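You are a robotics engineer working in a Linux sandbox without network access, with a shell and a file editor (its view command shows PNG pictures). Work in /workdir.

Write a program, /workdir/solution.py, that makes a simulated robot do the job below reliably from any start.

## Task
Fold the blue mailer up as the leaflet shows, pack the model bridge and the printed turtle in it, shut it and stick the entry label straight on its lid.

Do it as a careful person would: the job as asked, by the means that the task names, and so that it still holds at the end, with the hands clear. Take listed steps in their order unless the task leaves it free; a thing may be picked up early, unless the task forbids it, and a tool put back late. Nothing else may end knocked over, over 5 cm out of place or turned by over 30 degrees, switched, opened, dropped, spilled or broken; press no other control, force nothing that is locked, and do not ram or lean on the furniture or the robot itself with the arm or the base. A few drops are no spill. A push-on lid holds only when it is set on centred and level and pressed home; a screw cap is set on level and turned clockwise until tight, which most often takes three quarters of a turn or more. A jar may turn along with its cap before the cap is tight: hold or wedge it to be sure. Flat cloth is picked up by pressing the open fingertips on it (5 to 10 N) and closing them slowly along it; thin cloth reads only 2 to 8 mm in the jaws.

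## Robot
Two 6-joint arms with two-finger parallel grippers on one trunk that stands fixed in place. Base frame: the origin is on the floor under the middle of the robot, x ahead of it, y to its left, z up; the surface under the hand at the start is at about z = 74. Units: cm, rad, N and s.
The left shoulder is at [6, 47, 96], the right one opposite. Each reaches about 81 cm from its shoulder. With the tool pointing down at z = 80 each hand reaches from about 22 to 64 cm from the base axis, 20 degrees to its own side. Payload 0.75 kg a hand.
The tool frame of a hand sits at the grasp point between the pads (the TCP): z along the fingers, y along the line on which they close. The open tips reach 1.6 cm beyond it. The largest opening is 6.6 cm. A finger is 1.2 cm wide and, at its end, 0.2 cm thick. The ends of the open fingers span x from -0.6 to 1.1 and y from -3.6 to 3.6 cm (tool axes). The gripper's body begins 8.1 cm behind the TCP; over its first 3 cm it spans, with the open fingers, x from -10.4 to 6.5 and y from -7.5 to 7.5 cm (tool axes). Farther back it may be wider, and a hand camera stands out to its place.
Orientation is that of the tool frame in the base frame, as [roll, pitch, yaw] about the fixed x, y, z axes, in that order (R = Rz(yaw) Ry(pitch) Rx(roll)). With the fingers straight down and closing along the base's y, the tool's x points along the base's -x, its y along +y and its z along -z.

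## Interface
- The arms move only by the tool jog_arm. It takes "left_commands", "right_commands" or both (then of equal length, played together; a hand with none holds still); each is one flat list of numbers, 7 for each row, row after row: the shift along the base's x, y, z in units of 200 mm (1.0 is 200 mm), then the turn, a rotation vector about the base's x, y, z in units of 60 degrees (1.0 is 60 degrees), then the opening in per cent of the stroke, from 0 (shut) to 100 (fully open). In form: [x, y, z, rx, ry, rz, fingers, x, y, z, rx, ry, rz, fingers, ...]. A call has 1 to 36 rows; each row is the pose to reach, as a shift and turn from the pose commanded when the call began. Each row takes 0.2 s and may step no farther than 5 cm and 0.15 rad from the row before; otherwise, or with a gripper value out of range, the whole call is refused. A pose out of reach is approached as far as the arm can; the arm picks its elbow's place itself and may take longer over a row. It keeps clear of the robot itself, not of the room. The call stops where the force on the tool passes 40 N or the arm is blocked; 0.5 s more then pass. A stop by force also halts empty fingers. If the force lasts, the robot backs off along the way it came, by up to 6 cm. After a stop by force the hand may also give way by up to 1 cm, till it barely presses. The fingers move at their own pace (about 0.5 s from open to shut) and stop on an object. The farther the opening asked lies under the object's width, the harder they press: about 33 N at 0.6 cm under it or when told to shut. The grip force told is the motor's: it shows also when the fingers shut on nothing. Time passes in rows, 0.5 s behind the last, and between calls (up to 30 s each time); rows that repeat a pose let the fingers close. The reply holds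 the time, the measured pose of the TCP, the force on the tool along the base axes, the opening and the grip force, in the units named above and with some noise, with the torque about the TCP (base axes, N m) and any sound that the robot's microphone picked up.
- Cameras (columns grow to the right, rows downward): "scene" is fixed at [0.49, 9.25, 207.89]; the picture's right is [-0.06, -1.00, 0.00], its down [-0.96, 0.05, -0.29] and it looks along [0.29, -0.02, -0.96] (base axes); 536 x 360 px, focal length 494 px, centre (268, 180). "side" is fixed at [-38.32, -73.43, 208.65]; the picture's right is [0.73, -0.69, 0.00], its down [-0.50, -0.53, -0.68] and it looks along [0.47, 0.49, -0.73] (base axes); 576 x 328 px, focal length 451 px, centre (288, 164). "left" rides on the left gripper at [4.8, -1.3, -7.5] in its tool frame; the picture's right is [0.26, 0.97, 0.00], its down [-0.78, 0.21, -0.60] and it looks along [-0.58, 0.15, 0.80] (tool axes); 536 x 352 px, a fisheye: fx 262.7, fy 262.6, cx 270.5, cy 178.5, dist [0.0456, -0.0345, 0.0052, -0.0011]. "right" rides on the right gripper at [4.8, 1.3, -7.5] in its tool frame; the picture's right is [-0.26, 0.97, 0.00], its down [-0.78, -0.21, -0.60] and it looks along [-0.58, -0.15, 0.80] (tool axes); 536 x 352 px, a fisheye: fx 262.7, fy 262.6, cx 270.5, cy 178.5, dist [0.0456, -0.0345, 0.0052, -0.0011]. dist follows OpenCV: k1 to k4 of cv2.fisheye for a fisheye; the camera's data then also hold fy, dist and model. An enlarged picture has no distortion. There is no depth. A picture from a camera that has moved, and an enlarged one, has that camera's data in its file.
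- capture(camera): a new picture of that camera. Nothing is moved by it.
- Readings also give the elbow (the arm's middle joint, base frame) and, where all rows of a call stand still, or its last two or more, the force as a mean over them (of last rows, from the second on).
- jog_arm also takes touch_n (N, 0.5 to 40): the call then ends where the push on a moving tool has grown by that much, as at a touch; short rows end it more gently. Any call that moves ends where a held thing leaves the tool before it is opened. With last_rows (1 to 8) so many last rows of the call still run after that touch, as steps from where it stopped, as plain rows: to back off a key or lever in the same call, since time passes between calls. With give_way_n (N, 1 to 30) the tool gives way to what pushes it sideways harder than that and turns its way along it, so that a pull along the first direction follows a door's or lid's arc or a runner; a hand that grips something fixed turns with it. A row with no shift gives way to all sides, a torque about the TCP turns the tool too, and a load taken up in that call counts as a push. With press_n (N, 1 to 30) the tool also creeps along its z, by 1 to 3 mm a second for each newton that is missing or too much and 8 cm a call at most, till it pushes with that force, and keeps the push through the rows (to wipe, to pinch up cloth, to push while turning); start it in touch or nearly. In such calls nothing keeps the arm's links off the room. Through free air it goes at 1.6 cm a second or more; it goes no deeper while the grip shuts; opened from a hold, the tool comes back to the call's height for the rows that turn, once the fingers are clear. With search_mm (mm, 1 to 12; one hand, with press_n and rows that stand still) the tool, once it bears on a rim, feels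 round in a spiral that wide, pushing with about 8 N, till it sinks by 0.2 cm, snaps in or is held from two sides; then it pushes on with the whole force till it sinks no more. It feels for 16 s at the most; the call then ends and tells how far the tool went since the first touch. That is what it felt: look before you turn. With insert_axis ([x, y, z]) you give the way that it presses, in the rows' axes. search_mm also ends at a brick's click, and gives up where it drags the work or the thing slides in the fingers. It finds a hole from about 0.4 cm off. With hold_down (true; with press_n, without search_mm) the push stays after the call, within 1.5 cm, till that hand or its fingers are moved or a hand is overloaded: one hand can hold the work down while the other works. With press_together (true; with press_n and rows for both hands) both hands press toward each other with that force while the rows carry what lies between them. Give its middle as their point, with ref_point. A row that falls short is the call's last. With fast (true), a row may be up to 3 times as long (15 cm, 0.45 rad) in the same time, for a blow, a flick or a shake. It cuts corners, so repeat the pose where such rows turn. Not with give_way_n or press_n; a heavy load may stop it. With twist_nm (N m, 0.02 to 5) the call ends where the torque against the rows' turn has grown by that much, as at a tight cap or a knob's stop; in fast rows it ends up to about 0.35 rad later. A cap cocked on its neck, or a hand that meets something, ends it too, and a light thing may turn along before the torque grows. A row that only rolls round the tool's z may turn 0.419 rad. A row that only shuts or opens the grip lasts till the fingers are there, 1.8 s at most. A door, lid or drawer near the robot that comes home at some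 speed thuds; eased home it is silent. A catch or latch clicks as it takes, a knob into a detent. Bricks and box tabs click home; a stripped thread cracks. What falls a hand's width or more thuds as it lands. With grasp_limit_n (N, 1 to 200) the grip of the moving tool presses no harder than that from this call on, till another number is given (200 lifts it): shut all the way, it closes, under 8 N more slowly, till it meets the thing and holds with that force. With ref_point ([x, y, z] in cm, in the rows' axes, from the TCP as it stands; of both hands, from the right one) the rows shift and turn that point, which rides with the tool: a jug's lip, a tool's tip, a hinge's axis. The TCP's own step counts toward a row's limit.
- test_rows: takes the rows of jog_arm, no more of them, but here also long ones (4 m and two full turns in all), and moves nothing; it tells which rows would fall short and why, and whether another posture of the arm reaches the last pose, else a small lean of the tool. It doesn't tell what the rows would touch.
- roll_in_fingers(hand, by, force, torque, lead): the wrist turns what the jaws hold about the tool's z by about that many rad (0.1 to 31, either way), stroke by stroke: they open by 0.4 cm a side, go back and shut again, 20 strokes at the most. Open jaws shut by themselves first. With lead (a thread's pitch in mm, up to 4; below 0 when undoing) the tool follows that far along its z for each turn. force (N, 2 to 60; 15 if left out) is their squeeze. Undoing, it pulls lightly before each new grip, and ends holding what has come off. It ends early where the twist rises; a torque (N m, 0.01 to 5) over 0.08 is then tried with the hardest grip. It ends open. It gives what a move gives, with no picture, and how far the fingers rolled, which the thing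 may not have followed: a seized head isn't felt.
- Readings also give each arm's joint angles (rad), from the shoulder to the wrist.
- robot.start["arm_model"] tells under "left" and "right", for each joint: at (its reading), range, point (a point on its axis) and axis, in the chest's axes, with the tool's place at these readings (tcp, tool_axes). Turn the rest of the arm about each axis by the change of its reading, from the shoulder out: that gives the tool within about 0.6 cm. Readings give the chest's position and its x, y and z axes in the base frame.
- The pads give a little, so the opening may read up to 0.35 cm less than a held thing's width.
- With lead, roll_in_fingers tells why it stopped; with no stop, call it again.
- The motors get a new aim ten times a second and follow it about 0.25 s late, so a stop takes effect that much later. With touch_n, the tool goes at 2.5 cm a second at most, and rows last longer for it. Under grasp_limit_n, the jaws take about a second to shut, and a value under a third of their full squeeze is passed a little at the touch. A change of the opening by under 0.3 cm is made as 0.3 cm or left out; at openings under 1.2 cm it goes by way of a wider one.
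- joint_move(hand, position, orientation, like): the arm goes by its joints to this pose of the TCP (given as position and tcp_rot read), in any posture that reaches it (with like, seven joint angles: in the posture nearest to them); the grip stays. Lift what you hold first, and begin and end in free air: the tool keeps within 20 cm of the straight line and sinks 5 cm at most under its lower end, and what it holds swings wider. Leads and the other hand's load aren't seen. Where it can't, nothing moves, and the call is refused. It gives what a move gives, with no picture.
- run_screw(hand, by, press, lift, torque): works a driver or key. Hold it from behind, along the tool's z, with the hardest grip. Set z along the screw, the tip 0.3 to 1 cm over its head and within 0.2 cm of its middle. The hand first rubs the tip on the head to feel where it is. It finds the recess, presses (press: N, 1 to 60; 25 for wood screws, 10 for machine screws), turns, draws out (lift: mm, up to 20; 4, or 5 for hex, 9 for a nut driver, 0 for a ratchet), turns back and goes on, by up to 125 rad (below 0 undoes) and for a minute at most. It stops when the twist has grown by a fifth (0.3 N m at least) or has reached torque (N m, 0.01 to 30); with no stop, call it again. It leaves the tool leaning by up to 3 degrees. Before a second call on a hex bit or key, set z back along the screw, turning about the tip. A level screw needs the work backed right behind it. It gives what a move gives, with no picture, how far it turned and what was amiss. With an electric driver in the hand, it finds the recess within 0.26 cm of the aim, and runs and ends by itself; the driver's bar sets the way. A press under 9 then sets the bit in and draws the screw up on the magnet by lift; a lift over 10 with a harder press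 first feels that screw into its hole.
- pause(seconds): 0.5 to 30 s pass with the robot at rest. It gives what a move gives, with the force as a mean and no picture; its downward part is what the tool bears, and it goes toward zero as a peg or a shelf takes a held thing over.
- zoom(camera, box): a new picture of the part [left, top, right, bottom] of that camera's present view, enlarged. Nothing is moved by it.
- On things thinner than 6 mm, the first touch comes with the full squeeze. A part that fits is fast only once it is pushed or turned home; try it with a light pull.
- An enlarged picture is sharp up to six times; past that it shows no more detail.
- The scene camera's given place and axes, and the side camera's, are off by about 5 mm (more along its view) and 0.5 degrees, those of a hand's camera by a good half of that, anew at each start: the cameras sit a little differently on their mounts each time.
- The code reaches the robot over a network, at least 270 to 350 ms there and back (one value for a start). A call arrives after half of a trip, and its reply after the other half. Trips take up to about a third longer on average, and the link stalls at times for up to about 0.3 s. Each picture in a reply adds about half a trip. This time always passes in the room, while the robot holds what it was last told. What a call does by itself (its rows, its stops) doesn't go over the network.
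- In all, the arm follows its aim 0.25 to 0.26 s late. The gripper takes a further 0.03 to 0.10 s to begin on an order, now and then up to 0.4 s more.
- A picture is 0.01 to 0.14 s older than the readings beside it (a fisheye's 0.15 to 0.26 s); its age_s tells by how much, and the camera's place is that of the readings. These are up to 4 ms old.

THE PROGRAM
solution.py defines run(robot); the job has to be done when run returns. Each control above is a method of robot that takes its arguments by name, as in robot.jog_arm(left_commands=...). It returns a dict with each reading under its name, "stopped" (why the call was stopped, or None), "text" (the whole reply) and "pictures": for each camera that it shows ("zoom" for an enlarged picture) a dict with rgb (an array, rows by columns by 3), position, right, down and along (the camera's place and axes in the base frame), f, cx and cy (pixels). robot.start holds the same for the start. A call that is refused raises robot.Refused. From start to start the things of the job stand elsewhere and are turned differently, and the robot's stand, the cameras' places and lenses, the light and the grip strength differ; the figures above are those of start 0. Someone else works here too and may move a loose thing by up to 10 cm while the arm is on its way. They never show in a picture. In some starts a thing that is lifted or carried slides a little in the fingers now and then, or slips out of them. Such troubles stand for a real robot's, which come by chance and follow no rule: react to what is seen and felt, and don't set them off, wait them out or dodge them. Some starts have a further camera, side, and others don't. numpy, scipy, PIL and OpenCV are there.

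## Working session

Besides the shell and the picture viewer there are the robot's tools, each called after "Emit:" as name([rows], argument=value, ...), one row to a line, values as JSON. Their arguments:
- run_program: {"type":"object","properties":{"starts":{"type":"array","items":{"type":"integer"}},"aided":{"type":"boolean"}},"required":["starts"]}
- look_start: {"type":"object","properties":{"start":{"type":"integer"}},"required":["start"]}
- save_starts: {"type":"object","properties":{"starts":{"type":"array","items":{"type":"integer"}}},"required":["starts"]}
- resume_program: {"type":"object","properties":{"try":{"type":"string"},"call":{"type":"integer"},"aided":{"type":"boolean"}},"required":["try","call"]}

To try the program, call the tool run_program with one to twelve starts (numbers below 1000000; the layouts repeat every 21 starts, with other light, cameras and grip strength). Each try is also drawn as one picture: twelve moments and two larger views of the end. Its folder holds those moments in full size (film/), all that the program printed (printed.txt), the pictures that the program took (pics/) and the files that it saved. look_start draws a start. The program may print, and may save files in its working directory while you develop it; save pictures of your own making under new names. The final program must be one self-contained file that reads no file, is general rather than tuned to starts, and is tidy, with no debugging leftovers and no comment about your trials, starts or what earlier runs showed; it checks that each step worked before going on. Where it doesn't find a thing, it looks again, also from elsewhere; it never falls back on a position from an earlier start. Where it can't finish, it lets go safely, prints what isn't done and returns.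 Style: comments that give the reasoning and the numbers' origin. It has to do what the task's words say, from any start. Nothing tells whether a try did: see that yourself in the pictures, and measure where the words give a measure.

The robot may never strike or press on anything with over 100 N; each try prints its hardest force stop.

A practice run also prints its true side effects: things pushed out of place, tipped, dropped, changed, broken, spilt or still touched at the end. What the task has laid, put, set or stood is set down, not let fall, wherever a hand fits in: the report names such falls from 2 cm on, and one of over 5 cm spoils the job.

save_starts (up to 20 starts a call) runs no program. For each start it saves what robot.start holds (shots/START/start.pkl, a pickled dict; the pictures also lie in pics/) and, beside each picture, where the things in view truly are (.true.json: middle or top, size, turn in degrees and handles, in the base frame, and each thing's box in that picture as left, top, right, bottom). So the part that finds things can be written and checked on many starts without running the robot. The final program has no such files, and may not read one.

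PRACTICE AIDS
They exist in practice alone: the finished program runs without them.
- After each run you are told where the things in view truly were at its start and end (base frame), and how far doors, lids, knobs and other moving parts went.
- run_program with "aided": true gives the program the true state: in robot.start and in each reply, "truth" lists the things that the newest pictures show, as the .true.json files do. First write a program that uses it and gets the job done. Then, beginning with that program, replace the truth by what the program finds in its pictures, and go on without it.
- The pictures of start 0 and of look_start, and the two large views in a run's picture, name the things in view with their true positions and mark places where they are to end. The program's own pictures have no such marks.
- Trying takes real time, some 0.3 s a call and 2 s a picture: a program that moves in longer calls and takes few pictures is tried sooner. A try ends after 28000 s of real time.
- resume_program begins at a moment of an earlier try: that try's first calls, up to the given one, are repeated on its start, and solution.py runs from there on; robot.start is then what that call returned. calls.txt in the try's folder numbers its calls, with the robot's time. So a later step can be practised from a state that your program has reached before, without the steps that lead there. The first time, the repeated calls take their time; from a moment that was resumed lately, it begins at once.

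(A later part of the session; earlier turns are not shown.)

```bash
cd /workdir && cat src/40_fold.py
```

```text
# ---------------------------------------------------------------- folding
# A fold is a list of moves in the mailer frame for a working and a holding hand. All
# poses are written for the right hand at the right end, and mirrored for the left hand.
# A crease keeps 0.57 of its fold beyond the first 10 degrees, and 0.65 if it is held
# there for a while. So what has to stand by itself is folded to about 150 degrees.

DWELL = 45                                # rows (9 s) in which a crease takes all the set it will


class Move:
    """Poses for the working hand, the holding hand or both, with options for Rig.move."""

    def __init__(self, work=(), hold=(), **options):
        self.work, self.hold = ([p] if isinstance(p, Pose) else list(p) for p in (work, hold))
        self.options = options

    def within(self, frame):
        """The same move of the right hand and its helper, made in a frame that the mailer's places."""
        return Move([pose.placed(frame) for pose in self.work],
                    [pose.mirrored().placed(frame).mirrored() for pose in self.hold], **self.options)

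    def paths(self, worker):
        return {hand: [pose.of(hand) for pose in poses]
                for hand, poses in ((worker, self.work), (OTHER[worker], self.hold)) if poses}


def outside(folds, panel, u, v):
    """A point of a panel's outer face and the face's normal, with the creases at `folds`."""
    place = Mailer(Frame(), folds).panel(panel)
    return place((u, v, 0)), -place.R[:, 2]


def against(point, normal, R, depth, force):
    """Shut fingers that bear on a face with their flank, `depth` behind their ends."""
    half_sizes = np.array([0.6 + 0.4 * depth, 0.2 + 0.44 * depth])
    middle = point + normal * (half_sizes @ np.abs(normal @ R[:, :2]))
    return Pose(middle + depth * R[:, 2], R, force=-force * normal)


def lift_edge(crease, end, v, hold):
    """Crease a flap that lies flat, so that its edge stays about 2 cm off the table.

    No finger gets under the card. So one pushes the edge toward the crease, three times
    as hard as the crease resists, and takes it up by friction. A fresh crease resists
    most at 13 degrees, and a third less once it has given.
    """
    def edge(angle, out=0.0, push=0.0):
        turn, moment = ry(-angle), np.interp(angle, [0, 16, 26], [0, 22, 12]) * bool(push)
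        return Pose(turn @ U * (end - crease + out) + (crease, v, 0.1), axes(-90, 5, -9), 3.5, U,
                    turn @ (-push, 0, moment / (end - crease)))

    return [Move(edge(0, 0.9).raised(2.2)),
            Move([edge(0, 0.9), edge(0).pushing((-2, 0, -3))], step=0.5),
            Move([edge(0).pushing((-10, 0, -4))] + [edge(a, 0, min(10 + a / 2, 18)) for a in range(4, 43, 4)],
                 hold.pushing(hold.force - 10 * U), step=0.55, rest=DWELL // 3),
            Move([edge(30, -0.2, 8), edge(22), edge(20, 2.3)], hold),
            Move(edge(20, 2.3).shifted((4, 0.5, 0)), step=2)]      # from here its camera sees the flap's slope


def lift_wing():
    hold = Pose((4, 15.7, 0.6), axes(0, 30), 2, force=-25 * UP)
    first, *rest = lift_edge(WING_U, WING_END, 15.7, hold)
    return [Move(first.work, hold.raised(2)), Move(hold=[hold.raised(0), hold], step=0.5), *rest,
            Move(hold=hold.raised(2))]


def raise_back_wall(start=20):
    """Grip the lid by its wing and swing the back wall over, with the lid leaning back.

    The lid has to be bent back to pass the holding hand, and that also keeps it out of the
    way later. First the whole blank is tipped up about the front wall, which creases that.
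    `start` is how far the wing stands off the table.
    """
    def grip(back=0, lid=0, tip=0, wing=None, u=8.9, gap=0.0, push=0.0):
        wing = np.interp(tip + back + lid, [0, 40, 90], [45, 30, 5]) if wing is None else wing
        place = (Frame((0, -HALF_V, 0), rx(tip)) @ Frame((0, HALF_V, 0))
                 @ Mailer(Frame(), {"back wall": back, "lid": lid, "right lid wing": wing}).panel("right lid wing"))
        return Pose(place((u, 15.2 + 0.21 * (u - 8.9), CARD / 2)), place.R @ axes(-90, -12, -90), gap,
                    force=rx(back) @ (0, -3 * bool(push), push))

    def under(wing, u):
        return Pose(grip(wing=wing, u=u).p - 0.15 * UP, grip(wing=48).R, 3.0, U)

    front = Pose((0, -6.4, 0.5), axes(70, 10), 3)
    floor = Pose((0, -2.6, 0.5), axes(0, 0, 12))
    low = max(start - 22, 4)
    tipping = [Move(under(low, 14.2).raised(2.5), front.raised(2)),
               Move([under(low, 14.2), under(low + 2, 11.0), under(max(low, 28), 10.6), under(46, 10.6), under(46, 8.9)],
                    [front, front.pushing(-27 * UP)], step=0.7),
               Move(grip(), step=0.4, rest=3, grasp_limit_n=200),
               Move([grip(tip=a) for a in range(5, 51, 5)], step=1.5),
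               Move([grip(tip=a) for a in range(45, 19, -5)], step=2)]
    swinging = [Move([grip(20, tip=10), grip(25)], [front.shifted((0, -1.5, 4)), floor.raised(4)], swing=True),
                Move(hold=[floor, floor.pushing(-28 * UP)], step=0.7),
                Move([grip(a, push=3) for a in range(40, 81, 10)] + [grip(80, -a, push=12) for a in range(15, 91, 15)]),
                Move([grip(a, lid, push=f) for a, lid, f in ((85, -70, 9), (95, -55, 9), (110, -55, 9), (125, -65, 10),
                                                             (140, -80, 14), (152, -92, 22), (165, -102, 24))], rest=DWELL),
                Move([grip(140, -80), grip(120, -68), grip(106, -60), grip(106, -60, wing=20)]),
                Move(grip(106, -60, wing=20, gap=6)),
                Move(grip(106, -60, wing=20, u=15, gap=6)),
                Move(hold=floor.raised(3))]
    # With its lid lifted the blank needs less room behind, and is drawn away from the robot's platform.
    return tipping + [move.within(Frame(1.5 * V)) for move in swinging]


def raise_front_wall():
    """Get a finger under the creased front wall and push it over as far as its ears let it.

    Both hands work at the holder's end, since it finds no room between the two walls.
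    """
    def push(angle, force=0.0, reach=4.5):
        point, normal = outside({"front wall": angle}, "front wall", -6.7, -HALF_V - reach)
        R = axes(0, np.interp(angle, [20, 90], [25, 36]), np.interp(angle, [40, 90], [22, 14]))
        return Pose(point, R, 2.6, -V, -force * normal)

    hold = Pose((10, 2.2, 0.5), ry(36) @ axes(-50))
    return [Move(push(3, reach=6.5).raised(4), hold.raised(3)),
            Move(push(3, reach=6.5), [hold, hold.pushing(-28 * UP)], step=0.8),
            Move([push(8, reach=4.7)] + [push(a, min(a / 4, 4 + a / 20)) for a in range(20, 141, 10)], step=0.8, rest=DWELL),
            Move([push(a) for a in range(125, 70, -15)] + [push(70).raised(4)]),
            Move(hold=hold.backed(4), step=2)]


FRONT_GRIP = Pose((2.5, -HALF_V, 3.4), axes(0, 42), force=-22 * UP)


def grip_front_wall():
    """The best hold on the box: it also keeps the front wall upright."""
    above = FRONT_GRIP.opened(4).shifted(-0.5 * V)
    return [Move(hold=above.raised(5)),
            Move(hold=[above, FRONT_GRIP.opened(0)], rest=3, grasp_limit_n=200),
            Move(hold=FRONT_GRIP)]


def release_front_wall():
    return [Move(hold=[FRONT_GRIP.opened(4), FRONT_GRIP.opened(4).raised(5)], step=1.5)]


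def pinch_over(crease, inward, reach, last, rest):
    """Push a flap round an upright crease until it nearly lies on its panel.

    From 40 degrees on, the other finger stays behind that panel and backs it.
    """
    def push(angle, force=0.0):
        along, normal = cosd(angle) * U + sind(angle) * inward, sind(angle) * U - cosd(angle) * inward
        R = axes(0, np.interp(angle, [0, 120], [34, 28]))
        point = reach * along + CARD / 2 * normal + U * np.clip(2 * sind(angle), 0, 1) + R[:, 2]
        point -= 0.65 * np.clip(3 * cosd(angle), 0, 1) * inward
        return Pose(crease + point, R, (0.65 + point @ inward) * (angle > 40), inward,
                    -force * normal * [1, angle < 90, 1])

    start = push(-20).shifted(0.6 * U)
    return [Move(start.shifted(3.5 * U)),
            Move([start] + [push(a, 4) for a in (*range(0, 121, 20), 135, 148, last)], step=0.8, rest=rest),
            Move([push(a) for a in (140, 115, 90, 70)] + [push(70).shifted((2, 0, 6))], step=1.5)]


def fold_front_ear():
    return pinch_over((EAR_U, -HALF_V, 3.1), V, 3.1, 160, DWELL // 5)


def fold_back_ear():
    """Push the back ear round. Its wall's fold has bent it back by 40 degrees, under the lid's wing.

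    The wall must not be pushed back, or the ear's corner will be in the side wall's way. So the
    hand leans by more than the 24 degrees of the fingers' flanks, and only their ends touch, low down.
    """
    def push(angle, force=0.0):
        point, normal = outside({"back wall": 90, "right back ear": angle}, "right back ear", EAR_U + 3.3, 5.9)
        return against(point, normal, axes(np.interp(angle, [90, 140], [0, -42]), np.interp(angle, [0, 100], [44, 31])), 0.4, force)

    behind = Pose((10.6, 10, 1.2), push(0).R)
    return [Move(behind.shifted(4.5 * U)),
            Move([behind] + [push(a, 4) for a in (*range(0, 121, 20), 135, 155)], step=0.8, rest=DWELL // 2),
            Move([push(a) for a in (140, 115, 90, 70)] + [push(70).shifted((4, 1, 3))], step=1.5)]


def lift_side():
    return lift_edge(TOP_U, INNER_END, -2.6, FRONT_GRIP)


def side_point(outer, roll, u):
    """On the inner wall; its own crease gives way first, the wall top's only round the ears."""
    top = np.interp(roll, [0, 110, 180], [0, 15, 90])
    folds = {"right outer wall": outer, "right wall top": top, "right inner wall": roll - top}
    return outside(folds, "right inner wall", u, np.interp(roll, [40, 120], [0, 0.7]))


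def raise_side():
    """Get a finger under the creased side flap and stand the outer wall up."""
    def push(outer, roll, force=0.0, u=19.1):
        point, normal = side_point(outer, roll, u)
        return Pose(point, axes(-90, 5, -np.interp(outer + roll, [30, 60, 130], [30, 26, 15])), 3.5, U, -force * normal)

    return [Move(push(0, 4, u=22.5).raised(3)),
            Move([push(0, 4, u=22.5), push(0, 4, u=22), push(0, 6, u=19.4), push(0, 12, u=19.2)]),
            Move([push(0, 30, 3)] + [push(a, 38, 3) for a in range(10, 91, 10)]),
            Move([push(a, 30) for a in (75, 60, 45, 35)] + [push(35, 30).raised(6)], step=1.5)]


SIDE_GRIP = Pose((8.5, 1.7, 3.0), axes(-90, -3))


def roll_side(risen=45, rolled=0):
    """Roll the inner wall over the ears with one finger, while the other backs the outer wall.

    Its tab has to be forced over the floor for the last 20 degrees, so the squeeze is made low down.
    `risen` and `rolled` are how far the outer wall and the rest of the flap stand folded.
    """
    def push(outer, roll, force=0.0):
        point, normal = side_point(outer, roll, np.interp(roll, [105, 150], [18.8, 20.4]))
        back = np.interp(roll, [30, 60, 90, 150], [12, 10.5, 9.6, 9.1]) if outer == 90 else point[0] + 5
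        R = axes(-90, 5, -np.interp(outer + roll, [90, 150, 200, 245], [25, 12, 10, 0]))
        return Pose(point + normal * np.interp(outer + roll, [90, 140], [0.4, 0.1]), R, back - point[0], -U,
                    -force * normal * [roll < 90, 0, 1])

    first = np.clip(rolled, 30, 110)
    if rolled < 80:
        start = push(risen - 15, first - 5)
        above, rising = start.raised(7), [start] + [push(a, first, 3) for a in np.linspace(risen, 90, 4)]
    else:                                             # it has sprung open; then only the outer finger can stand it up
        hinge = Frame((HALF_U, 0, CARD / 2))
        rising = [push(90, first).placed(hinge @ Frame(R=ry(a)) @ hinge.inv()) for a in np.linspace(90 - risen, -3, 5)]
        start = rising[0].shifted(1.5 * U)
        above, rising = start.raised(5), [start] + rising
    squeeze = Pose((8.5, 0.7, 0.8), axes(-90, 5))
    return [Move(above),
            Move(rising),
            Move([push(90, a, 5) for a in range(45, 166, 15) if a > first], step=0.5),
            Move([squeeze.opened(1), squeeze], step=0.3, rest=5, grasp_limit_n=200),
            Move([squeeze.opened(1.6), SIDE_GRIP.opened(1.6), SIDE_GRIP], rest=4, grasp_limit_n=8)]


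def right_back_wall():
    """Pull the back wall upright by its far ear: while it leans, the corner of its near ear props the rolled wall."""
    grip = Pose((EAR_U, 1.9, 2.4), axes(-90, 0, -6))
    upright = grip.shifted((0, -0.4, -0.9))
    return [Move(hold=grip.opened(4).raised(5.5), swing=True, step=2, rest=1, free=True),
            Move(hold=[grip.opened(4), grip], rest=5, grasp_limit_n=10),
            Move(hold=upright.pushing(-4 * UP), step=0.3, rest=3),
            Move(hold=upright.opened(4), rest=2, grasp_limit_n=200),
            Move(hold=upright.opened(4).raised(6.5))]


def lock_side():
    """Press the ridge of the rolled wall while the other hand eases its grip, so that the tab drops into its slot.

    In the grip, the tab stands just beyond the slot; unloaded, it would spring back over it.
    A fingertip would pierce the ridge, so a finger's edge presses it.
    """
    ridge = Pose((-9.4, -1.9, 6.3), rz(-45) @ ry(61) @ axes(-105))
    away = ridge.shifted((8, -3, 4))
    return [Move(hold=[away, ridge.raised(1)], swing=True, step=2, rest=2, free=True),
            Move(hold=[ridge.raised(0.3), ridge.pushing(-16 * UP), ridge.pushing(-34 * UP)], rest=2),
            Move(SIDE_GRIP.opened(1.5), rest=3),
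            Move(hold=[ridge.pushing(-force * UP) for force in (28, 24, 20, 16, 12, 8, 34)], rest=2),
            Move(SIDE_GRIP, rest=3),
            Move(hold=ridge.raised(1), rest=2),
            Move(hold=away, step=2)]


def release_side():
    return [Move(SIDE_GRIP.opened(4), rest=2, grasp_limit_n=200), Move(SIDE_GRIP.opened(4).shifted((0, -2, 6)))]


def press_ridge():
    """Press home a rolled wall whose tab has only begun to enter its slot, with the edges of both fingers."""
    ridge = against(np.array([8.2, -1, 6.1]), UP, axes(0, 67), 1.2, 32)
    return [Move(ridge.raised(2)), Move([ridge.raised(0.3), ridge], step=0.5, rest=4), Move(ridge.raised(3))]


def fold_wing(lid):
    """Push a wing round from the side, while the lid still leans back and is clear of the holding hand.

    The lid gives by some 20 degrees until the crease yields, and then comes to bear on the other finger.
    """
    crease = Frame((WING_U, HALF_V, WALL + CARD / 2), rx(lid))

    def push(angle, force=0.0):
        turn = rz(-angle)
        point = turn @ (3.7, CARD / 2, 4.2)
        return Pose(point, axes(0, 70), (0.65 - point[1]) * (angle > 50), -V,
                    turn @ V * -force * [1, angle < 90, 1]).placed(crease)

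    return [Move(push(-24).shifted(3.5 * U)),
            Move([push(-24)] + [push(a, 4) for a in (*range(0, 121, 20), 135, 148, 156)], step=0.8, rest=DWELL),
            Move([push(a) for a in (140, 115, 90, 70)] + [push(70).shifted(3 * U)], step=1.5)]


def crease_tuck(lid):
    """Turn the tuck flap over in the grip; pushed, its fresh crease would hold and the lid give way."""
    def grip(tuck, gap=0.0, u=3.5):
        place = Mailer(Frame(), {"back wall": 90, "lid": lid, "tuck flap": tuck}).panel("tuck flap")
        return Pose(place((u, 20.4, CARD / 2)), place.R @ rx(-90) @ axes(180, -68), gap)

    return [Move(grip(0, 5, 9.5)),
            Move([grip(0, 5), grip(0, 1.5), grip(0)], rest=3, grasp_limit_n=200),
            Move([grip(a) for a in range(15, 121, 15)]),
            Move([grip(90), grip(60), grip(55, 3), grip(55, 3).backed(7)])]


RIM_PRESS = Pose((8.35, 0, 6.3), ry(70) @ axes(-90), force=-19 * UP)


def hold_rim():
    """Press the middle of a side wall, just outside the wing's way; held at a corner, the box would turn."""
    return [Move(hold=RIM_PRESS.raised(1.2)), Move(hold=[RIM_PRESS.raised(0.3), RIM_PRESS], step=0.6)]


def shut_lid(start, u=-0.5, tilt=20):
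    """Pinch the tuck flap under the lid, one finger on each, and lead it in behind the front wall.

    The flap only folds under the fingertip while the lid is being pushed shut and resists.
    It passes the wall at 106 degrees or more, but must not be folded much further,
    for its spring is what keeps the lid shut.
    """
    def fetch(lid):
        ridge = outside({"back wall": 90, "lid": lid}, "lid", u, TUCK_V)[0]
        R = rx(np.interp(lid, [-10, 25], [0, -22])) @ axes(0, tilt)
        return Pose(ridge - rx(max(lid, 0)) @ UP * np.interp(lid, [-50, 10], [2.2, 1.4]), R, OPEN, V, -3 * V)

    def pinch(lid, tuck, lean, slack=0.0):
        folds = {"back wall": 90, "lid": lid, "tuck flap": tuck}
        on_flap = outside(folds, "tuck flap", u, TUCK_V + 4.2)[0]
        on_lid, normal = outside(folds, "lid", u, TUCK_V)
        gap = (on_lid - on_flap) @ normal / (rx(lean) @ V @ normal)
        return Pose(on_flap, rx(lean) @ axes(0, tilt), min(gap + slack, OPEN), -V, (0, np.interp(tuck, [60, 98, 120], [0, 4, 2]), -3))

    def press(v, z, lean=0, gap=4.8, force=0):
        return Pose((u, v, z), rx(lean) @ axes(0, tilt), gap, V, -force * UP)

    return [Move(fetch(start).shifted((8, 2, 5.5))),
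            Move([fetch(start).shifted((0, 2, z)) for z in (5.5, 0)] + [fetch(a) for a in np.linspace(start, 30, 9)]),
            Move([pinch(30, 50, -22), pinch(37, 66, -15, 0.7), pinch(43, 82, -5, 0.7), pinch(47, 98, 5, 0.3)], step=0.5),
            Move([pinch(48, 120, 18)], step=0.4),
            Move([pinch(56, 120, 25), pinch(64, 118, 30)], step=0.5),
            Move([press(0.4, 7.9, 11, 4.4, 8), press(0.2, 7.5, 0, 5.5, 8), press(-1.5, 6.3, force=8)], step=0.4),
            Move([press(-1.5, 7.6), press(-3.3, 7.6), press(-3.3, 6.1, force=10)], rest=DWELL // 3),
            Move(hold=[RIM_PRESS.raised(0.3), RIM_PRESS.raised(1).backed(3)]),
            Move(press(-3.3, 13))]
```

```bash
cd /workdir && cat src/55_bench.py
```

```text
# ---------------------------------------------------------------- the bench

# From where each hand looks at the blank to learn its own errors: fingertips, camera's azimuth, tilt, bank.
# They span the postures of the folds, and are high enough for errors of 3 cm.
LOOKS = [(11, 0, 17, 0, 0, 0), (10, 6, 12, 40, 5, 25), (17, 0, 12, 0, 25, 0), (16, -4, 12, -20, 30, 20),
         (6, -2, 12, 0, -12, 15), (7, -8, 14, -50, 0, 0), (3, -9, 15, -90, 0, 0), (11, -8, 12, -90, 0, -32),
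         (7, -6, 12, -115, -15, -20)]


class Bench:
    """What lies where on the table, and the ways in which the hands look, travel and shift things."""

    def __init__(self, robot):
        self.robot = robot
        self.rig = Rig(robot)
        self.cameras = {name: Camera(self.rig, name, robot.start["pictures"][name]) for name in ("scene", *HANDS)}
        self.room = Shape([PLATFORM])
        self.table = self.leaflet = self.label = self.mailer = None
        self.toys = {}                    # name: frame, of those that lie on the table
        self.locked = set()               # creases that cannot move any more
        self.holds = {}                   # hand: the mailer's frame when it took hold of it
        self.label_side = None            # from which side the right hand holds the label, while it does

    # ---- looking

    def view(self, name, middle=None, size=None):
        """A new picture: of `size` cm round a point, or else of all that the camera sees well."""
        camera = self.cameras[name]
        half = camera.size / 2 * (0.85 if name in HANDS else 1, 1)
        centre = camera.size / 2
        if middle is not None:
            half = np.minimum(half, half / half[1] * size / 2 / camera.grain(middle))
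            centre = np.clip(camera.pixels(middle), half, camera.size - half)
        box = [int(n) for n in (*centre - half, *centre + half)]
        return View(self.rig, name, self.robot.zoom(camera=name, box=box)["pictures"]["zoom"])

    def search(self, what, find, *first):
        """Find a thing: in the view given, in the scene with the hands out of the way, then from each free hand."""
        def views():
            yield from first
            self.park()
            yield self.view("scene")
            for hand, (x, y) in itertools.product(set(HANDS) - set(self.holds), ((36, 35), (45, 15))):
                self.travel({hand: Pose((x, -SIDE[hand] * y, TABLE_Z + 25), axes(-90 * SIDE[hand], -20), OPEN)})
                yield self.view(hand)

        for view in views():
            found = find(view)
            if found is not None:
                return found
        raise Trouble(f"the {what} is nowhere to be seen")

    def survey(self):
        """Find everything, and learn the arms' and cameras' errors from the flat blank."""
        self.park()
        view = self.view("scene")
        table = self.search("table", find_table, view)
        self.table = ConvexHull(table)
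        self.leaflet = self.search("leaflet", lambda view: find_leaflet(view, table), view)
        self.look_at_label(view)
        for _ in range(3):
            flat = Mailer(on_table(35, 0, 0))
            self.mailer = self.search("blank", lambda view: find_mailer(view, flat, range(-180, 180, 3)))
            middle = self.mailer.frame(5 * V)
            views = [self.view("scene", middle, 50)]
            above = Frame(np.clip(middle, (33, -8, 0), (40, 8, TABLE_Z)), rz(-90))
            for hand in HANDS:
                for look in LOOKS:
                    pose = Move(Pose(look[:3], axes(*look[3:]), OPEN)).paths(hand)[hand][0].placed(above)
                    if self.rig[hand].ease(pose.tool)[1] > 0.5:
                        self.travel({hand: pose}, exactly=False)
                        views.append(self.view(hand))
                self.park()
            blank, miss = calibrate(self.rig, views, self.mailer.frame)
            self.mailer = Mailer(blank)
            self.look()
            if miss < 1.0 and apart(blank, self.mailer.frame) < 0.3:
                self.look_at_label(self.view("scene", self.label.p, 30))
                return
        raise Trouble("the cameras do not agree on where the blank lies")

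    def look_at_label(self, view):
        self.label = self.search("label", find_label, view)
        self.room = Shape([PLATFORM, self.leaflet, self.label(FEEDER), self.label(block((-3, 3), (-3.5, 3.5), (-6, 0)))])

    def look(self, expected=None):
        """Bring the model of the mailer up to date; `expected` names the creases that were just worked on."""
        expected, before = expected or {}, self.mailer
        guess = before.folded(expected)
        doubts = {name: (int(min(angle, before.folds[name])) - 20, int(max(angle, before.folds[name])) + 25)
                  for name, angle in expected.items()}
        loose = [name for name in guess.showing if name in expected or abs(guess.folds[name]) > 4 and name not in self.locked]
        doubts = {name: doubts[name] for name in doubts if name in loose}
        for again in (False, True):
            corners = np.vstack(list(guess.slabs.values()))
            views = [self.view("scene", (corners.min(0) + corners.max(0)) / 2, np.ptp(corners, axis=0).max() + 6)]
            views += [self.view(hand) for hand in HANDS if np.linalg.norm(self.rig[hand].pose.p - guess.frame.p) < 35]
            for view in views if "lid" in self.locked else ():
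                view.hide((guess.frame @ LABEL_ON_LID)(block((-3.5, 3.5), (-3.8, 3.5), [0])))
            self.mailer = fit_mailer(views, guess, loose, doubts)
            if expected and agreement(views[0], self.mailer) < 0.94:      # the fold may have failed altogether
                self.mailer = max(self.mailer, fit_mailer(views, before, loose, doubts), key=lambda fit: agreement(views[0], fit))
            if again or agreement(views[0], self.mailer) > 0.75:
                return
            guess = self.search("mailer", lambda view: find_mailer(view, guess, range(-60, 61, 3)), self.view("scene"))

    def look_at_toys(self):
        view = self.view("scene")
        for toy in TOYS:
            place = find_toy(view, toy)
            if place and not self.in_box(place.p):
                self.toys[toy.name] = place

    def in_box(self, point):
        return np.all(np.abs(self.mailer.frame.inv()((*point[:2], TABLE_Z))[:2]) < (HALF_U - 1, HALF_V))

    def on_table(self, points):
        """How far inside the table's edge a set of points lies, or each of several sets."""
        return -(points[..., :2] @ self.table.equations[:, :2].T + self.table.equations[:, 2]).max(axis=(-2, -1))

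    # ---- moving the hands

    def shapes(self, but=None):
        """All that a hand has to keep clear of."""
        toys = [self.toys[toy.name](toy.bulk) for toy in TOYS if toy.name in self.toys and toy is not but]
        return [Shape(self.room.parts + toys)] + ([self.mailer.shape] if self.mailer else [])

    def travel(self, goals, exactly=True):
        """Take hands through free air to poses in the base frame."""
        for leg in Traffic(self.rig, self.shapes()).legs(goals, self.holds):
            if not self.rig.move(leg, step=2.5, swing=True, rest=1, free=True):
                raise Trouble("a hand was stopped on its way")
        for _ in range(3 * exactly):
            if not any(self.rig[hand].doubt > 0.25 and np.linalg.norm(self.rig[hand].pose.p - goal.p) > 0.4
                       for hand, goal in goals.items()):
                break
            self.rig.move(goals, rest=1, free=True)

    def park(self, hands=HANDS):
        goals = {hand: parked(hand).opened(self.rig[hand].gap) for hand in hands
                 if hand not in self.holds and np.linalg.norm(self.rig[hand].target.p - parked(hand).p) > 5}
        if goals:
            self.travel(goals, exactly=False)

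    def placed(self, worker, move, frame=None):
        """A move in the base frame. A hand that holds the mailer stays where it took hold."""
        return {hand: [pose.placed(self.holds.get(hand) or frame or self.mailer.frame) for pose in poses]
                for hand, poses in move.paths(worker).items()}

    def approach(self, worker, move):
        """Go to where a fold begins, and look once more from there. Returns whether the fold can go ahead."""
        frame, goals = self.mailer.frame, {hand: poses[0] for hand, poses in self.placed(worker, move).items()}
        self.travel(goals)
        self.look()
        return apart(frame, self.mailer.frame) < 1.0 and all(np.linalg.norm(self.rig[hand].pose.p - goal.p) < 1.5
                                                             for hand, goal in goals.items())

    def perform(self, worker, moves, frame=None):
        for move in moves:
            self.rig.move(self.placed(worker, move, frame), **move.options)

    def take_hold(self, hand):
        """Have this hand grip the front wall and press the mailer down by it."""
        if hand in self.holds:
            return
        grips = [Stage(worker, grip_front_wall(), self.mailer.folds) for worker in (OTHER[hand], hand)]
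        if margin(self, grips[:1], self.mailer.frame) < 0.2 < margin(self, grips[1:], self.mailer.frame):
            self.take_hold(OTHER[hand])               # it is out of this hand's reach and has to be handed over
            self.slide(OTHER[hand], best_place(self, grips))
        self.let_go()
        first, *rest = grip_front_wall()
        self.travel({OTHER[hand]: standing_by(OTHER[hand])}, exactly=False)
        if not any(self.approach(OTHER[hand], first) for _ in range(3)):
            raise Trouble("the mailer does not lie still")
        self.perform(OTHER[hand], rest)
        self.holds[hand] = self.mailer.frame
        self.mailer = self.mailer.folded({"front wall": 90})
        self.look()

    def let_go(self):
        for hand in list(self.holds):
            self.perform(OTHER[hand], release_front_wall())
            del self.holds[hand]

    def stand_back(self):
        """Get the hands clear after a step has been broken off; only the label stays in the fingers."""
        for hand, arm in self.rig.arms.items():
            if arm.laden:
                self.rig.move({hand: arm.target.raised(TABLE_Z + 0.5 - arm.target.p[2])}, touch_n=15)
                arm.laden = False
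            if hand not in self.holds and arm.gap < 1 and not (hand == "right" and self.label_side is not None):
                self.rig.move({hand: arm.pose.opened(min(arm.read_gap + 1.5, OPEN))}, rest=2, grasp_limit_n=200)
        self.park()                                   # before letting go, lest a finger take the mailer along
        self.let_go()
        self.park()

    # ---- moving things

    def bring(self, stage, later=(), holder=None):
        """Have the mailer lie where a stage has room, and if it can be the `later` ones too."""
        stages = [stage] + ([Stage(OTHER[holder], grip_front_wall())] if holder else [])
        for least in (0.9, 0.4, 0.1, 0.1):
            stay = margin(self, stages, self.mailer.frame) > least
            goal = self.mailer.frame if stay else best_place(self, [*stages, *later])
            if later and not stay and margin(self, [*stages, *later], goal) < 1.5:
                goal = best_place(self, stages)
            stay = apart(goal, self.mailer.frame) < 0.4
            frames = [] if stay else route(self, goal, holder)
            outline = lowest(self.mailer.frame.inv()(self.mailer.shape.points), 2.0)
            self.clear_toys(np.vstack([goal(stage.points) for stage in stages] + [frame(outline) for frame in frames]))
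            if holder:
                self.take_hold(holder)
            if stay:
                return
            if holder:
                self.slide(holder, goal)
            else:
                self.drag(goal)
        if margin(self, stages, self.mailer.frame) < -0.4:
            raise Trouble("there is no room on the table for the next fold")

    def drag(self, goal):
        """Press the fingertips of both hands on the card and slide it to `goal`, stroke by stroke."""
        for _ in range(16):
            frame, frames = self.mailer.frame, route(self, goal)
            tracks = stroke(self, frames)
            self.travel({hand: track[0].raised(2) for hand, track in tracks.items()})
            self.look()
            if apart(frame, self.mailer.frame) > 1.0:
                continue
            self.rig.move({hand: [track[0].raised(0), track[0].pushing(-DRAG_PRESS * UP)] for hand, track in tracks.items()})
            through = self.rig.move(tracks, step=0.6, rest=2)
            self.rig.move({hand: self.rig[hand].pose.raised(3) for hand in HANDS})
            self.mailer = Mailer(frames[len(tracks["left"]) - 1] if through else frame, self.mailer.folds)
            self.look()
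            if len(tracks["left"]) >= len(frames) - 1:
                return

    def slide(self, hand, goal):
        """Move the mailer by its front wall."""
        self.travel({OTHER[hand]: standing_by(OTHER[hand])}, exactly=False)
        hold = self.mailer.frame.inv() @ self.holds[hand]
        grip = FRONT_GRIP.raised(0.25).of(hand)       # only a press that begins with a way down overcomes the joints' friction
        self.rig.move({hand: [grip.placed(frame @ hold) for frame in route(self, goal, hand)]}, step=1.5, rest=2)
        self.holds[hand] = goal @ hold
        self.perform(OTHER[hand], [Move(hold=FRONT_GRIP)])
        self.mailer = Mailer(goal, self.mailer.folds)
        self.look()

    def clear_toys(self, points):
        """Set a toy aside if the card or a hand is going to come near it."""
        self.look_at_toys()
        for toy in TOYS:
            if toy.name in self.toys and nearest(points, self.toys[toy.name](toy.bulk)) < 2.5:
                self.set_aside(toy, points)

    def set_aside(self, toy, points):
        """Take a toy to the far left, clear of `points` and where it is easy to pick up again."""
        self.let_go()
        self.park(["right"])
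        others = np.vstack([self.mailer.shape.points] + [self.toys[name].p for name in self.toys if name != toy.name])
        spots = [spot for spot in block(range(30, 57, 2), range(20, 53, 2), [TABLE_Z])[:, None]
                 if self.on_table(spot) > 6 and self.room.distance(spot) > 10 and nearest(others, spot) > 9]
        if not spots:
            raise Trouble(f"there is no room to set the {toy.name} aside")
        (x, y, _), = max(spots, key=lambda spot: min(nearest(points, spot), 8) + min(spot[0, 1], 46) - 0.2 * abs(spot[0, 0] - 46))
        self.carry(toy, lambda: [on_table(x, y, yaw) for yaw in (0, 180)], skews=(0, -20, 20, -35, 35))

    def grip_for(self, toy, places, skews=(0,)):
        """The left hand's best grip across a toy and the best of `places` to set it down at, if there are any.

        A skewed grip reaches more, but leaves the toy turned in the fingers.
        """
        def spare(pose):
            poses = [pose.raised(height) for height in (0, 4, 8)]
            angles, ease = arm.ease(stacked([pose.tool for pose in poses]))
            if ease.min() < 0:
                return -9
            return min(1.5, ease.min(), *(leeway(arm, pose) - 0.4 for pose in poses),
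                       *(clearance(arm, q, pose.gap, shape) + 0.8 for q in angles for shape in shapes))

        arm, shapes, choices = self.rig["left"], self.shapes(but=toy), []
        for turn, skew, tilt, bank in itertools.product((0, 180), skews, (0, -12, 12, -24, 24, 36), (0, -10, 10)):
            grip = Pose((0, 0, 0.45), axes(turn + skew, tilt, bank), toy.width + 2.2)
            taking = spare(grip.placed(self.toys[toy.name]))
            for place in places if taking > 0 else ():
                least = min(taking, spare(grip.opened(toy.width).placed(place)))
                choices += [(least - 0.025 * abs(tilt) - 0.07 * abs(bank) - 0.02 * abs(skew), grip, place)] * int(least > 0)
        return max(choices, key=lambda choice: choice[0])[1:] if choices else None

    def carry(self, toy, places, skews=(0,)):
        """Take a toy from the table and set it down at one of the frames that `places` gives."""
        hand, arm = "left", self.rig["left"]
        for _ in range(4):
            self.toys[toy.name] = self.search(toy.name, lambda view: find_toy(view, toy), self.view("scene"))
            choices = places()
            grip, place = self.grip_for(toy, choices, skews) or (None, None)
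            if not grip:
                raise Trouble(f"the hand cannot get at the {toy.name}")
            self.travel({hand: grip.placed(self.toys[toy.name]).raised(3)})
            lying = find_toy(self.view(hand), toy) or find_toy(self.view("scene"), toy)
            if not lying or np.linalg.norm(lying.p - self.toys[toy.name].p) > 1.5:
                self.park([hand])
                continue
            take = grip.placed(Frame(lying.p, rz(wrap(lying.yaw - self.toys[toy.name].yaw, 180)) @ self.toys[toy.name].R))
            self.rig.move({hand: [take.raised(2), take]}, rest=1)
            self.rig.move({hand: take.opened(0)}, rest=4, grasp_limit_n=20)
            arm.laden = True
            del self.toys[toy.name]
            try:
                if not self.rig.move({hand: take.opened(0).raised(2)}) or arm.read_gap < toy.width - 1.5:
                    raise Trouble(f"the {toy.name} is not in the fingers")
                height = 7.5 if self.in_box(place.p) else 2.5
                self.travel({hand: grip.placed(place).opened(0).raised(height)})
                put = grip.placed(places()[choices.index(place)]).opened(0)
                self.rig.move({hand: [put.raised(height), put]}, rest=2)
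            except Trouble as trouble:
                if arm.read_gap > 1:
                    raise
                print(f"Once more: {trouble}.")
                arm.laden = False
                self.park([hand])
                continue
            arm.laden = False
            self.rig.move({hand: put.opened(arm.read_gap + 0.8)}, rest=2)
            self.rig.move({hand: put.opened(arm.gap).raised(height + 0.5)}, grasp_limit_n=200)
            if not self.in_box(place.p):
                self.toys[toy.name] = place
            return
        raise Trouble(f"the {toy.name} could not be carried")
```

```bash
cd /workdir && cat src/60_job.py src/15_room.py
```

```text
# ---------------------------------------------------------------- the job

class Job(Bench):
    """The leaflet's steps. Each is looked at afterwards, and made again if it has not worked."""

    def angle(self, *creases):
        return sum(self.mailer.folds[name] for name in creases)

    def stage(self, worker, moves, folds=None):
        return Stage(worker, moves, {**self.mailer.folds, **(folds or {})})

    def until(self, done, step, failure, tries=3):
        for _ in range(tries):
            if done():
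                return
            try:
                step()
            except Trouble as trouble:
                print(f"Once more: {trouble}.")
                self.stand_back()
                self.look()
        if not done():
            raise Trouble(failure)

    def fold(self, worker, skill, expected, later=(), held=False):
        """Make room for a fold, make it, and see what came of it."""
        for _ in range(3):
            self.bring(self.stage(worker, skill()), later, OTHER[worker] if held else None)
            if self.approach(worker, skill()[0]):
                self.perform(worker, skill()[1:])
                self.look(expected)
                return
        raise Trouble("the mailer does not lie still")

    def better_hand(self, *skills):
        """The hand that has more room to work with."""
        def room(hand):
            stages = [self.stage(hand, skill()) for skill in skills]
            return min(1.5, *(margin(self, [stage], best_place(self, [stage])) for stage in stages))

        return max(HANDS, key=room)

    def back_wall(self):
        def swing():
            self.until(lambda: self.angle(wing) > 13,
                       lambda: self.fold(hand, lift_wing, {wing: 24}, [self.stage(hand, raise_back_wall())]),
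                       "the lid's wing does not come off the table", 4)
            self.fold(hand, lambda: raise_back_wall(self.angle(wing)),
                      {"back wall": 88, "lid": -52, "front wall": 15, wing: 20, "left back ear": -45, "right back ear": -45})

        hand = self.better_hand(lift_wing, raise_back_wall)
        wing = hand + " lid wing"
        self.until(lambda: self.angle("back wall") > 70, swing, "the back wall does not stay up")

    def front_wall(self):
        hand = self.better_hand(raise_front_wall)
        self.until(lambda: self.angle("front wall") > 60,
                   lambda: self.fold(hand, raise_front_wall, {"front wall": 85, "left front ear": -12, "right front ear": -12}),
                   "the front wall does not stay up")

    def ears(self, hand):
        later = [self.stage(hand, skill()) for skill in (fold_front_ear, lift_side, raise_side, roll_side, lock_side)]
        for skill, ear in ((fold_back_ear, hand + " back ear"), (fold_front_ear, hand + " front ear")):
            self.until(lambda: self.angle(ear) > 72, lambda: self.fold(hand, skill, {ear: 88}, later, True),
                       f"the {ear} does not stay in")

    def side_wall(self, hand):
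        def roll():
            self.until(lambda: self.angle(outer, top, inner) > 13,
                       lambda: self.fold(hand, lift_side, {inner: 20}, [raising, rolling], True),
                       f"the {hand} side flap does not come off the table", 4)
            self.until(lambda: self.angle(outer) > 30, lambda: self.fold(hand, raise_side, {outer: 45}, [rolling], True),
                       f"the {hand} side wall does not stay up")
            first, *rest = roll_side(self.angle(outer), self.angle(top, inner))
            self.bring(self.stage(hand, [first, *rest, *righting, *lock_side()]), holder=OTHER[hand])
            if self.approach(hand, first):
                self.perform(hand, rest)
                if not 0.5 < self.rig[hand].read_gap < 1.6:
                    self.perform(hand, release_side())
                    raise Trouble(f"the {hand} side wall is not in the fingers")
                self.let_go()
                self.perform(hand, righting + lock_side() + release_side())
                self.look({**home, "back wall": 89})

        outer, top, inner = home = {f"{hand} {part}": 90 for part in ("outer wall", "wall top", "inner wall")}
        righting = [] if self.locked else right_back_wall()
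        raising, rolling = self.stage(hand, raise_side()), self.stage(hand, roll_side() + righting + lock_side(), {outer: 45})
        clicks = self.rig.clicks
        self.until(lambda: self.angle(outer) > 75 and self.angle(top, inner) > 150, roll, f"the {hand} side wall springs open", 4)
        self.until(lambda: self.rig.clicks > clicks, lambda: self.fold(hand, press_ridge, {}, held=True),
                   f"the {hand} side wall's tab does not click")
        self.lock(home)

    def lock(self, folds):
        """From now on these creases cannot move."""
        self.mailer = self.mailer.folded(folds)
        self.locked |= set(folds)

    def pack(self, toy):
        def places():
            self.look()
            return [self.mailer.frame @ toy.place @ Frame(R=rz(turn)) for turn in (0, 180)]

        def packed():
            self.park()
            middle, area = toy_patch(self.view("scene", self.mailer.frame.p, 25), toy)
            return area > 4 and self.in_box(middle)

        def put_in():
            self.toys[toy.name] = self.search(toy.name, lambda view: find_toy(view, toy))
            if not self.grip_for(toy, places()):
                self.set_aside(toy, self.mailer.shape.points)
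                self.park()
            self.carry(toy, places)

        self.let_go()
        self.until(packed, put_in, f"the {toy.name} is not in the box")

    def wing(self, hand):
        name = hand + " lid wing"
        self.until(lambda: self.angle(name) > 82,
                   lambda: self.fold(hand, lambda: fold_wing(self.angle("lid")), {name: 91, "lid": self.angle("lid") - 5}, held=True),
                   f"the {name} does not stay in")

    def tuck(self):
        self.until(lambda: self.angle("tuck flap") > 42,
                   lambda: self.fold("right", lambda: crease_tuck(self.angle("lid")), {"tuck flap": 56, "lid": -45}, held=True),
                   "the tuck flap does not take a crease")

    def label_way(self):
        """From which side and how steeply the hand best takes the label."""
        def worth(way):
            stage = Stage("right", take_label(*way))
            points = self.label(stage.points)
            spare = min(1.2, stage.ease(self.rig, self.label), room.distance(points) - 0.4, points[:, 2].min() - TABLE_Z,
                        leeway(self.rig["right"], stage.nearest["right"].placed(self.label)))
            return spare - 0.02 * way[1] - 0.005 * abs(way[0] - 45)

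        room = Shape([PLATFORM, self.leaflet])
        return max(itertools.product((-45, -20, 0, 20, 45, 60), range(17, 66, 8)), key=worth)

    def lid(self):
        def shut():
            moves = hold_rim() + shut_lid(self.angle("lid"))
            laying = [move.within(LABEL_ON_LID) for move in lay_label(self.label_way()[0])]
            if self.angle("lid") < 0:                 # else the lid is in the way of a hold on the front wall
                self.bring(self.stage("right", moves + laying), holder="left")
                self.let_go()
                self.look()
            if self.approach("right", Move(shut_lid(self.angle("lid"))[0].work, hold_rim()[0].hold)):
                self.perform("right", hold_rim() + shut_lid(self.angle("lid"))[1:])
                self.park()
                self.look({"lid": 91, "tuck flap": 88})

        self.until(lambda: self.angle("lid") > 84, shut, "the lid does not stay shut")
        self.lock({"lid": 91})

    def label_on_lid(self):
        self.park()
        self.look()
        place = self.mailer.frame @ LABEL_ON_LID
        return label_in(self.view("scene", place.p, 18), place)

    def stick_label(self):
        def take():
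            self.look_at_label(self.view("scene", self.label.p, 30))
            side, pitch = self.label_way()
            first, *rest = take_label(side, pitch)
            self.travel({"right": first.work[0].placed(self.label)})
            self.perform("right", rest, self.label)
            return side

        def lay():
            side = self.label_side = take() if self.label_side is None else self.label_side
            if not any(self.approach("right", lay_label(side)[0].within(LABEL_ON_LID)) for _ in range(3)):
                raise Trouble("the mailer does not lie still")
            held = self.rig["right"].pose.tool @ label_grip(side, 0).tool.inv()
            slip = label_in(self.view("scene", held.p, 18), held)
            self.label_side = None
            if not slip:
                raise Trouble("the label is not in the fingers")
            slip = slip if apart(slip, Frame()) > 1.3 else Frame()        # less is within the picture's error
            self.perform("right", lay_label(side, slip)[1:], self.mailer.frame @ LABEL_ON_LID)

        self.until(self.label_on_lid, lay, "the label is not on the lid")
        first, *rest = (move.within(LABEL_ON_LID @ self.label_on_lid()) for move in rub_label())
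        self.approach("right", first)
        self.perform("right", rest)
        stuck = self.label_on_lid()
        if not stuck or abs(stuck.yaw) > 6:
            raise Trouble("the label does not lie straight on the lid")

    def make_room_to_pack(self):
        self.lock({"front wall": 90, "back wall": 90})
        down = [Pose(toy.place.p + z * UP, axes(turn), toy.width) for toy, turn in zip(TOYS, (-90, 180)) for z in (0.5, 8)]
        self.bring(self.stage("left", [Move([pose.mirrored() for pose in down])]), holder="right")

    def steps(self):
        return [("find everything", self.survey),
                ("fold the back wall up", self.back_wall),
                ("fold the front wall up", self.front_wall),
                *((f"fold the {hand} ears in", functools.partial(self.ears, hand)) for hand in HANDS),
                *((f"fold and lock the {hand} side wall", functools.partial(self.side_wall, hand)) for hand in HANDS[::-1]),
                ("bring the box within reach", self.make_room_to_pack),
                *((f"pack the {toy.name}", functools.partial(self.pack, toy)) for toy in TOYS),
                ("fold the lid's left wing", functools.partial(self.wing, "left")),
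                ("crease the tuck flap", self.tuck),
                ("fold the lid's right wing", functools.partial(self.wing, "right")),
                ("shut the lid", self.lid),
                ("stick the label on", self.stick_label)]


def run(robot):
    job = Job(robot)
    steps = job.steps()
    try:
        while steps:
            steps[0][1]()
            del steps[0]
    except (Trouble, robot.Refused) as trouble:
        print(f"Stopped, because {trouble}. Not done: {'; '.join(name for name, _ in steps)}.")
        with contextlib.suppress(Trouble, robot.Refused):
            job.stand_back()
    else:
        print("The mailer is folded, packed, shut and labelled.")
# ---------------------------------------------------------------- keeping clear

def block(x, y, z):
    return np.array(list(itertools.product(x, y, z)), float)


class Shape:
    """Convex parts, given by their corners."""

    def __init__(self, parts):
        self.parts = parts
        hulls = [ConvexHull(part) for part in parts]
        planes = [np.unique(hull.equations.round(4), axis=0) for hull in hulls]
        self.firsts = np.cumsum([0] + [len(p) for p in planes[:-1]])
        self.planes = np.vstack(planes)
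        edges = [hull.points[list(pair)] for hull in hulls
                 for pair in {pair for face in hull.simplices for pair in itertools.combinations(sorted(face), 2)}]
        self.points = np.vstack([np.linspace(a, b, int(np.linalg.norm(a - b) / 1.2) + 2) for a, b in edges])

    def distance(self, points):
        """From the nearest of a set of points, or of each of several sets."""
        heights = points @ self.planes[:, :3].T + self.planes[:, 3]
        return np.maximum.reduceat(heights, self.firsts, axis=-1).min(axis=(-2, -1), initial=99.0)

    def gap(self, other, frame):
        """The distance to another shape, which `frame` places."""
        theirs = frame(other.points)
        near = np.all((self.points > theirs.min(0) - 3) & (self.points < theirs.max(0) + 3), axis=1)
        return min(self.distance(theirs), other.distance(frame.inv()(self.points[near])))


@functools.lru_cache(maxsize=None)
def hand_shape(hand, gap, laden=False):
    """A hand in its tool frame, from the robot's data sheet and from pictures of it."""
    y = 1.0 * SIDE[hand]
    parts = [block((-2.1, 1.7), (-7.5, 7.5), (-10.3, -7.1)),          # the fingers' rail
             block((3, 6.2), (y - 1.5, y + 1.5), (-10.5, -6.9)),      # the hand camera
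             block((-11.1, -3), (-1.9, 1.9), (-13.1, -9.2)),          # the bracket opposite
             block((-3.5, 3.5), (-3.5, 3.5), (-23, -10))]             # the wrist
    if laden:                                                         # room for either toy
        parts, gap = parts + [block((-4.3, 4.8), (-2.1, 2.1), (0, 2.1))], 4
    finger = np.r_[block((-0.35, 0.85), (0, 0.2), [1.6]), block((-2.7, 2.7), (0, 2.6), (-4.5, -7.5))]
    return Shape(parts + [(finger + (0, gap / 2, 0)) * (1, side, 1) for side in (1, -1)])


# The slab on which the arms stand, as test_rows traces it; flat card passes under it.
PLATFORM = block((0, 17.7), (-70, 70), (77, 83.3))
PLATFORM_SHAPE = Shape([PLATFORM])


def clearance(arm, q, gap, room):
    """How far a hand and its forearm are from a shape in the base frame."""
    elbow, wrist, _ = arm.links(q + arm.offsets)
    return min(room.gap(hand_shape(arm.hand, round(gap), arm.laden), arm.forward(q + arm.offsets)),
               room.distance(np.linspace(elbow, wrist, 8)) - 3.5)


def off_platform(hand, command, gap):
    """How far a command is from the platform: the robot refuses by that, not by where the hand is."""
    return 9.0 if command.p[0] > 42 else PLATFORM_SHAPE.distance(command(hand_shape(hand, round(gap)).points))


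def leeway(arm, pose):
    """The same for a pose, if the hand comes to it along its push, or else from above."""
    if pose.p[0] > 42:
        return 9.0
    q = arm.ease(pose.tool)[0]
    return off_platform(arm.hand, arm.command_for(q, np.sign(arm.give(q, pose.force - UP)), pose.force), pose.gap)


class Traffic:
    """Finds free ways for the hands among the things in the room."""

    def __init__(self, rig, shapes):
        self.rig, self.shapes = rig, shapes

    def between_hands(self, places):
        tools = [self.rig[h].forward(places[h][0] + self.rig[h].offsets) for h in HANDS]
        left, right = (hand_shape(h, round(places[h][1]), self.rig[h].laden) for h in HANDS)
        return left.gap(right, tools[0].inv() @ tools[1])

    def is_free(self, places, ways):
        """Whether the hands can take these ways together: with 1.5 cm to spare, or what their ends have."""
        tracks = {}
        for hand, poses in ways.items():
            tracks[hand] = track = [places[hand]]
            for pose in poses:
                path = self.rig[hand].between(track[-1][0], pose, 2.5, True)
                track += zip(path, np.linspace(track[-1][1], pose.gap, len(path) + 1)[1:])

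        def gaps(row):
            now = {**places, **{hand: track[min(row, len(track) - 1)] for hand, track in tracks.items()}}
            return np.array([self.between_hands(now)]
                            + [clearance(self.rig[hand], *now[hand], shape) for hand in tracks for shape in self.shapes]
                            + [leeway(self.rig[hand], self.rig[hand].pose_at(*now[hand])) for hand in tracks])

        rows = max(map(len, tracks.values()))
        needed = np.minimum(1.5, np.minimum(gaps(0), gaps(rows)) - 0.35)
        return gaps(rows)[0] > 0.3 and all(np.all(gaps(row) > needed) for row in range(1, rows - 1))

    def way(self, places, hand, goal):
        """Poses that take one hand to its goal while the other stands: straight, over the top or round outside."""
        here = self.rig[hand].pose_at(*places[hand])
        ways, beside = [[goal]], np.array([-4, -3 * SIDE[hand], 0])
        for out, height in itertools.product((0, 8, 16), (3, 9, 14, 20, 26)):
            a, b = (p.raised(max(0, TABLE_Z + height - p.p[2])) for p in (here, goal))
            aside = [p.shifted((-0.3 * out, -SIDE[hand] * out, 0)) for p in (a, b) if out]
            ways += [[first, *aside, *last, goal] for last in ([b], [goal.backed(5)], [b.shifted(beside), goal.shifted(beside)])
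                     for first in (a, here.backed(5))]
        for way in ways:
            try:
                if self.is_free(places, {hand: way}):
                    return way
            except OutOfReach:
                continue
        raise Trouble(f"the {hand} hand finds no free way to {np.round(goal.p)}")

    def legs(self, goals, busy):
        """Moves, one after the other, that take the hands to their goals; a hand that is not busy may make way."""
        start = {hand: (self.rig[hand].goal, self.rig[hand].gap) for hand in HANDS}
        orders = list(itertools.permutations(goals.items()))
        orders += [((OTHER[order[0][0]], parked(OTHER[order[0][0]])), *order) for order in orders if not busy]
        for order in orders:
            places, legs = dict(start), []
            try:
                for hand, goal in order:
                    legs.append({hand: self.way(places, hand, goal)})
                    places[hand] = (self.rig[hand].angles_for(goal), goal.gap)
            except Trouble as trouble:
                reason = trouble
                continue
            together = {hand: way for leg in legs for hand, way in leg.items()}
            return [together] if len(legs) == 2 and self.is_free(start, together) else legs
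        raise reason


def parked(hand):
    """High up at the hand's own side, where it hides little of the table."""
    return Pose((27, -SIDE[hand] * 50, TABLE_Z + 22), axes(180 + 30 * SIDE[hand]))



def standing_by(hand):
    return Pose((33, -SIDE[hand] * 32, TABLE_Z + 16), axes(-110 * SIDE[hand], 10), 4)
```

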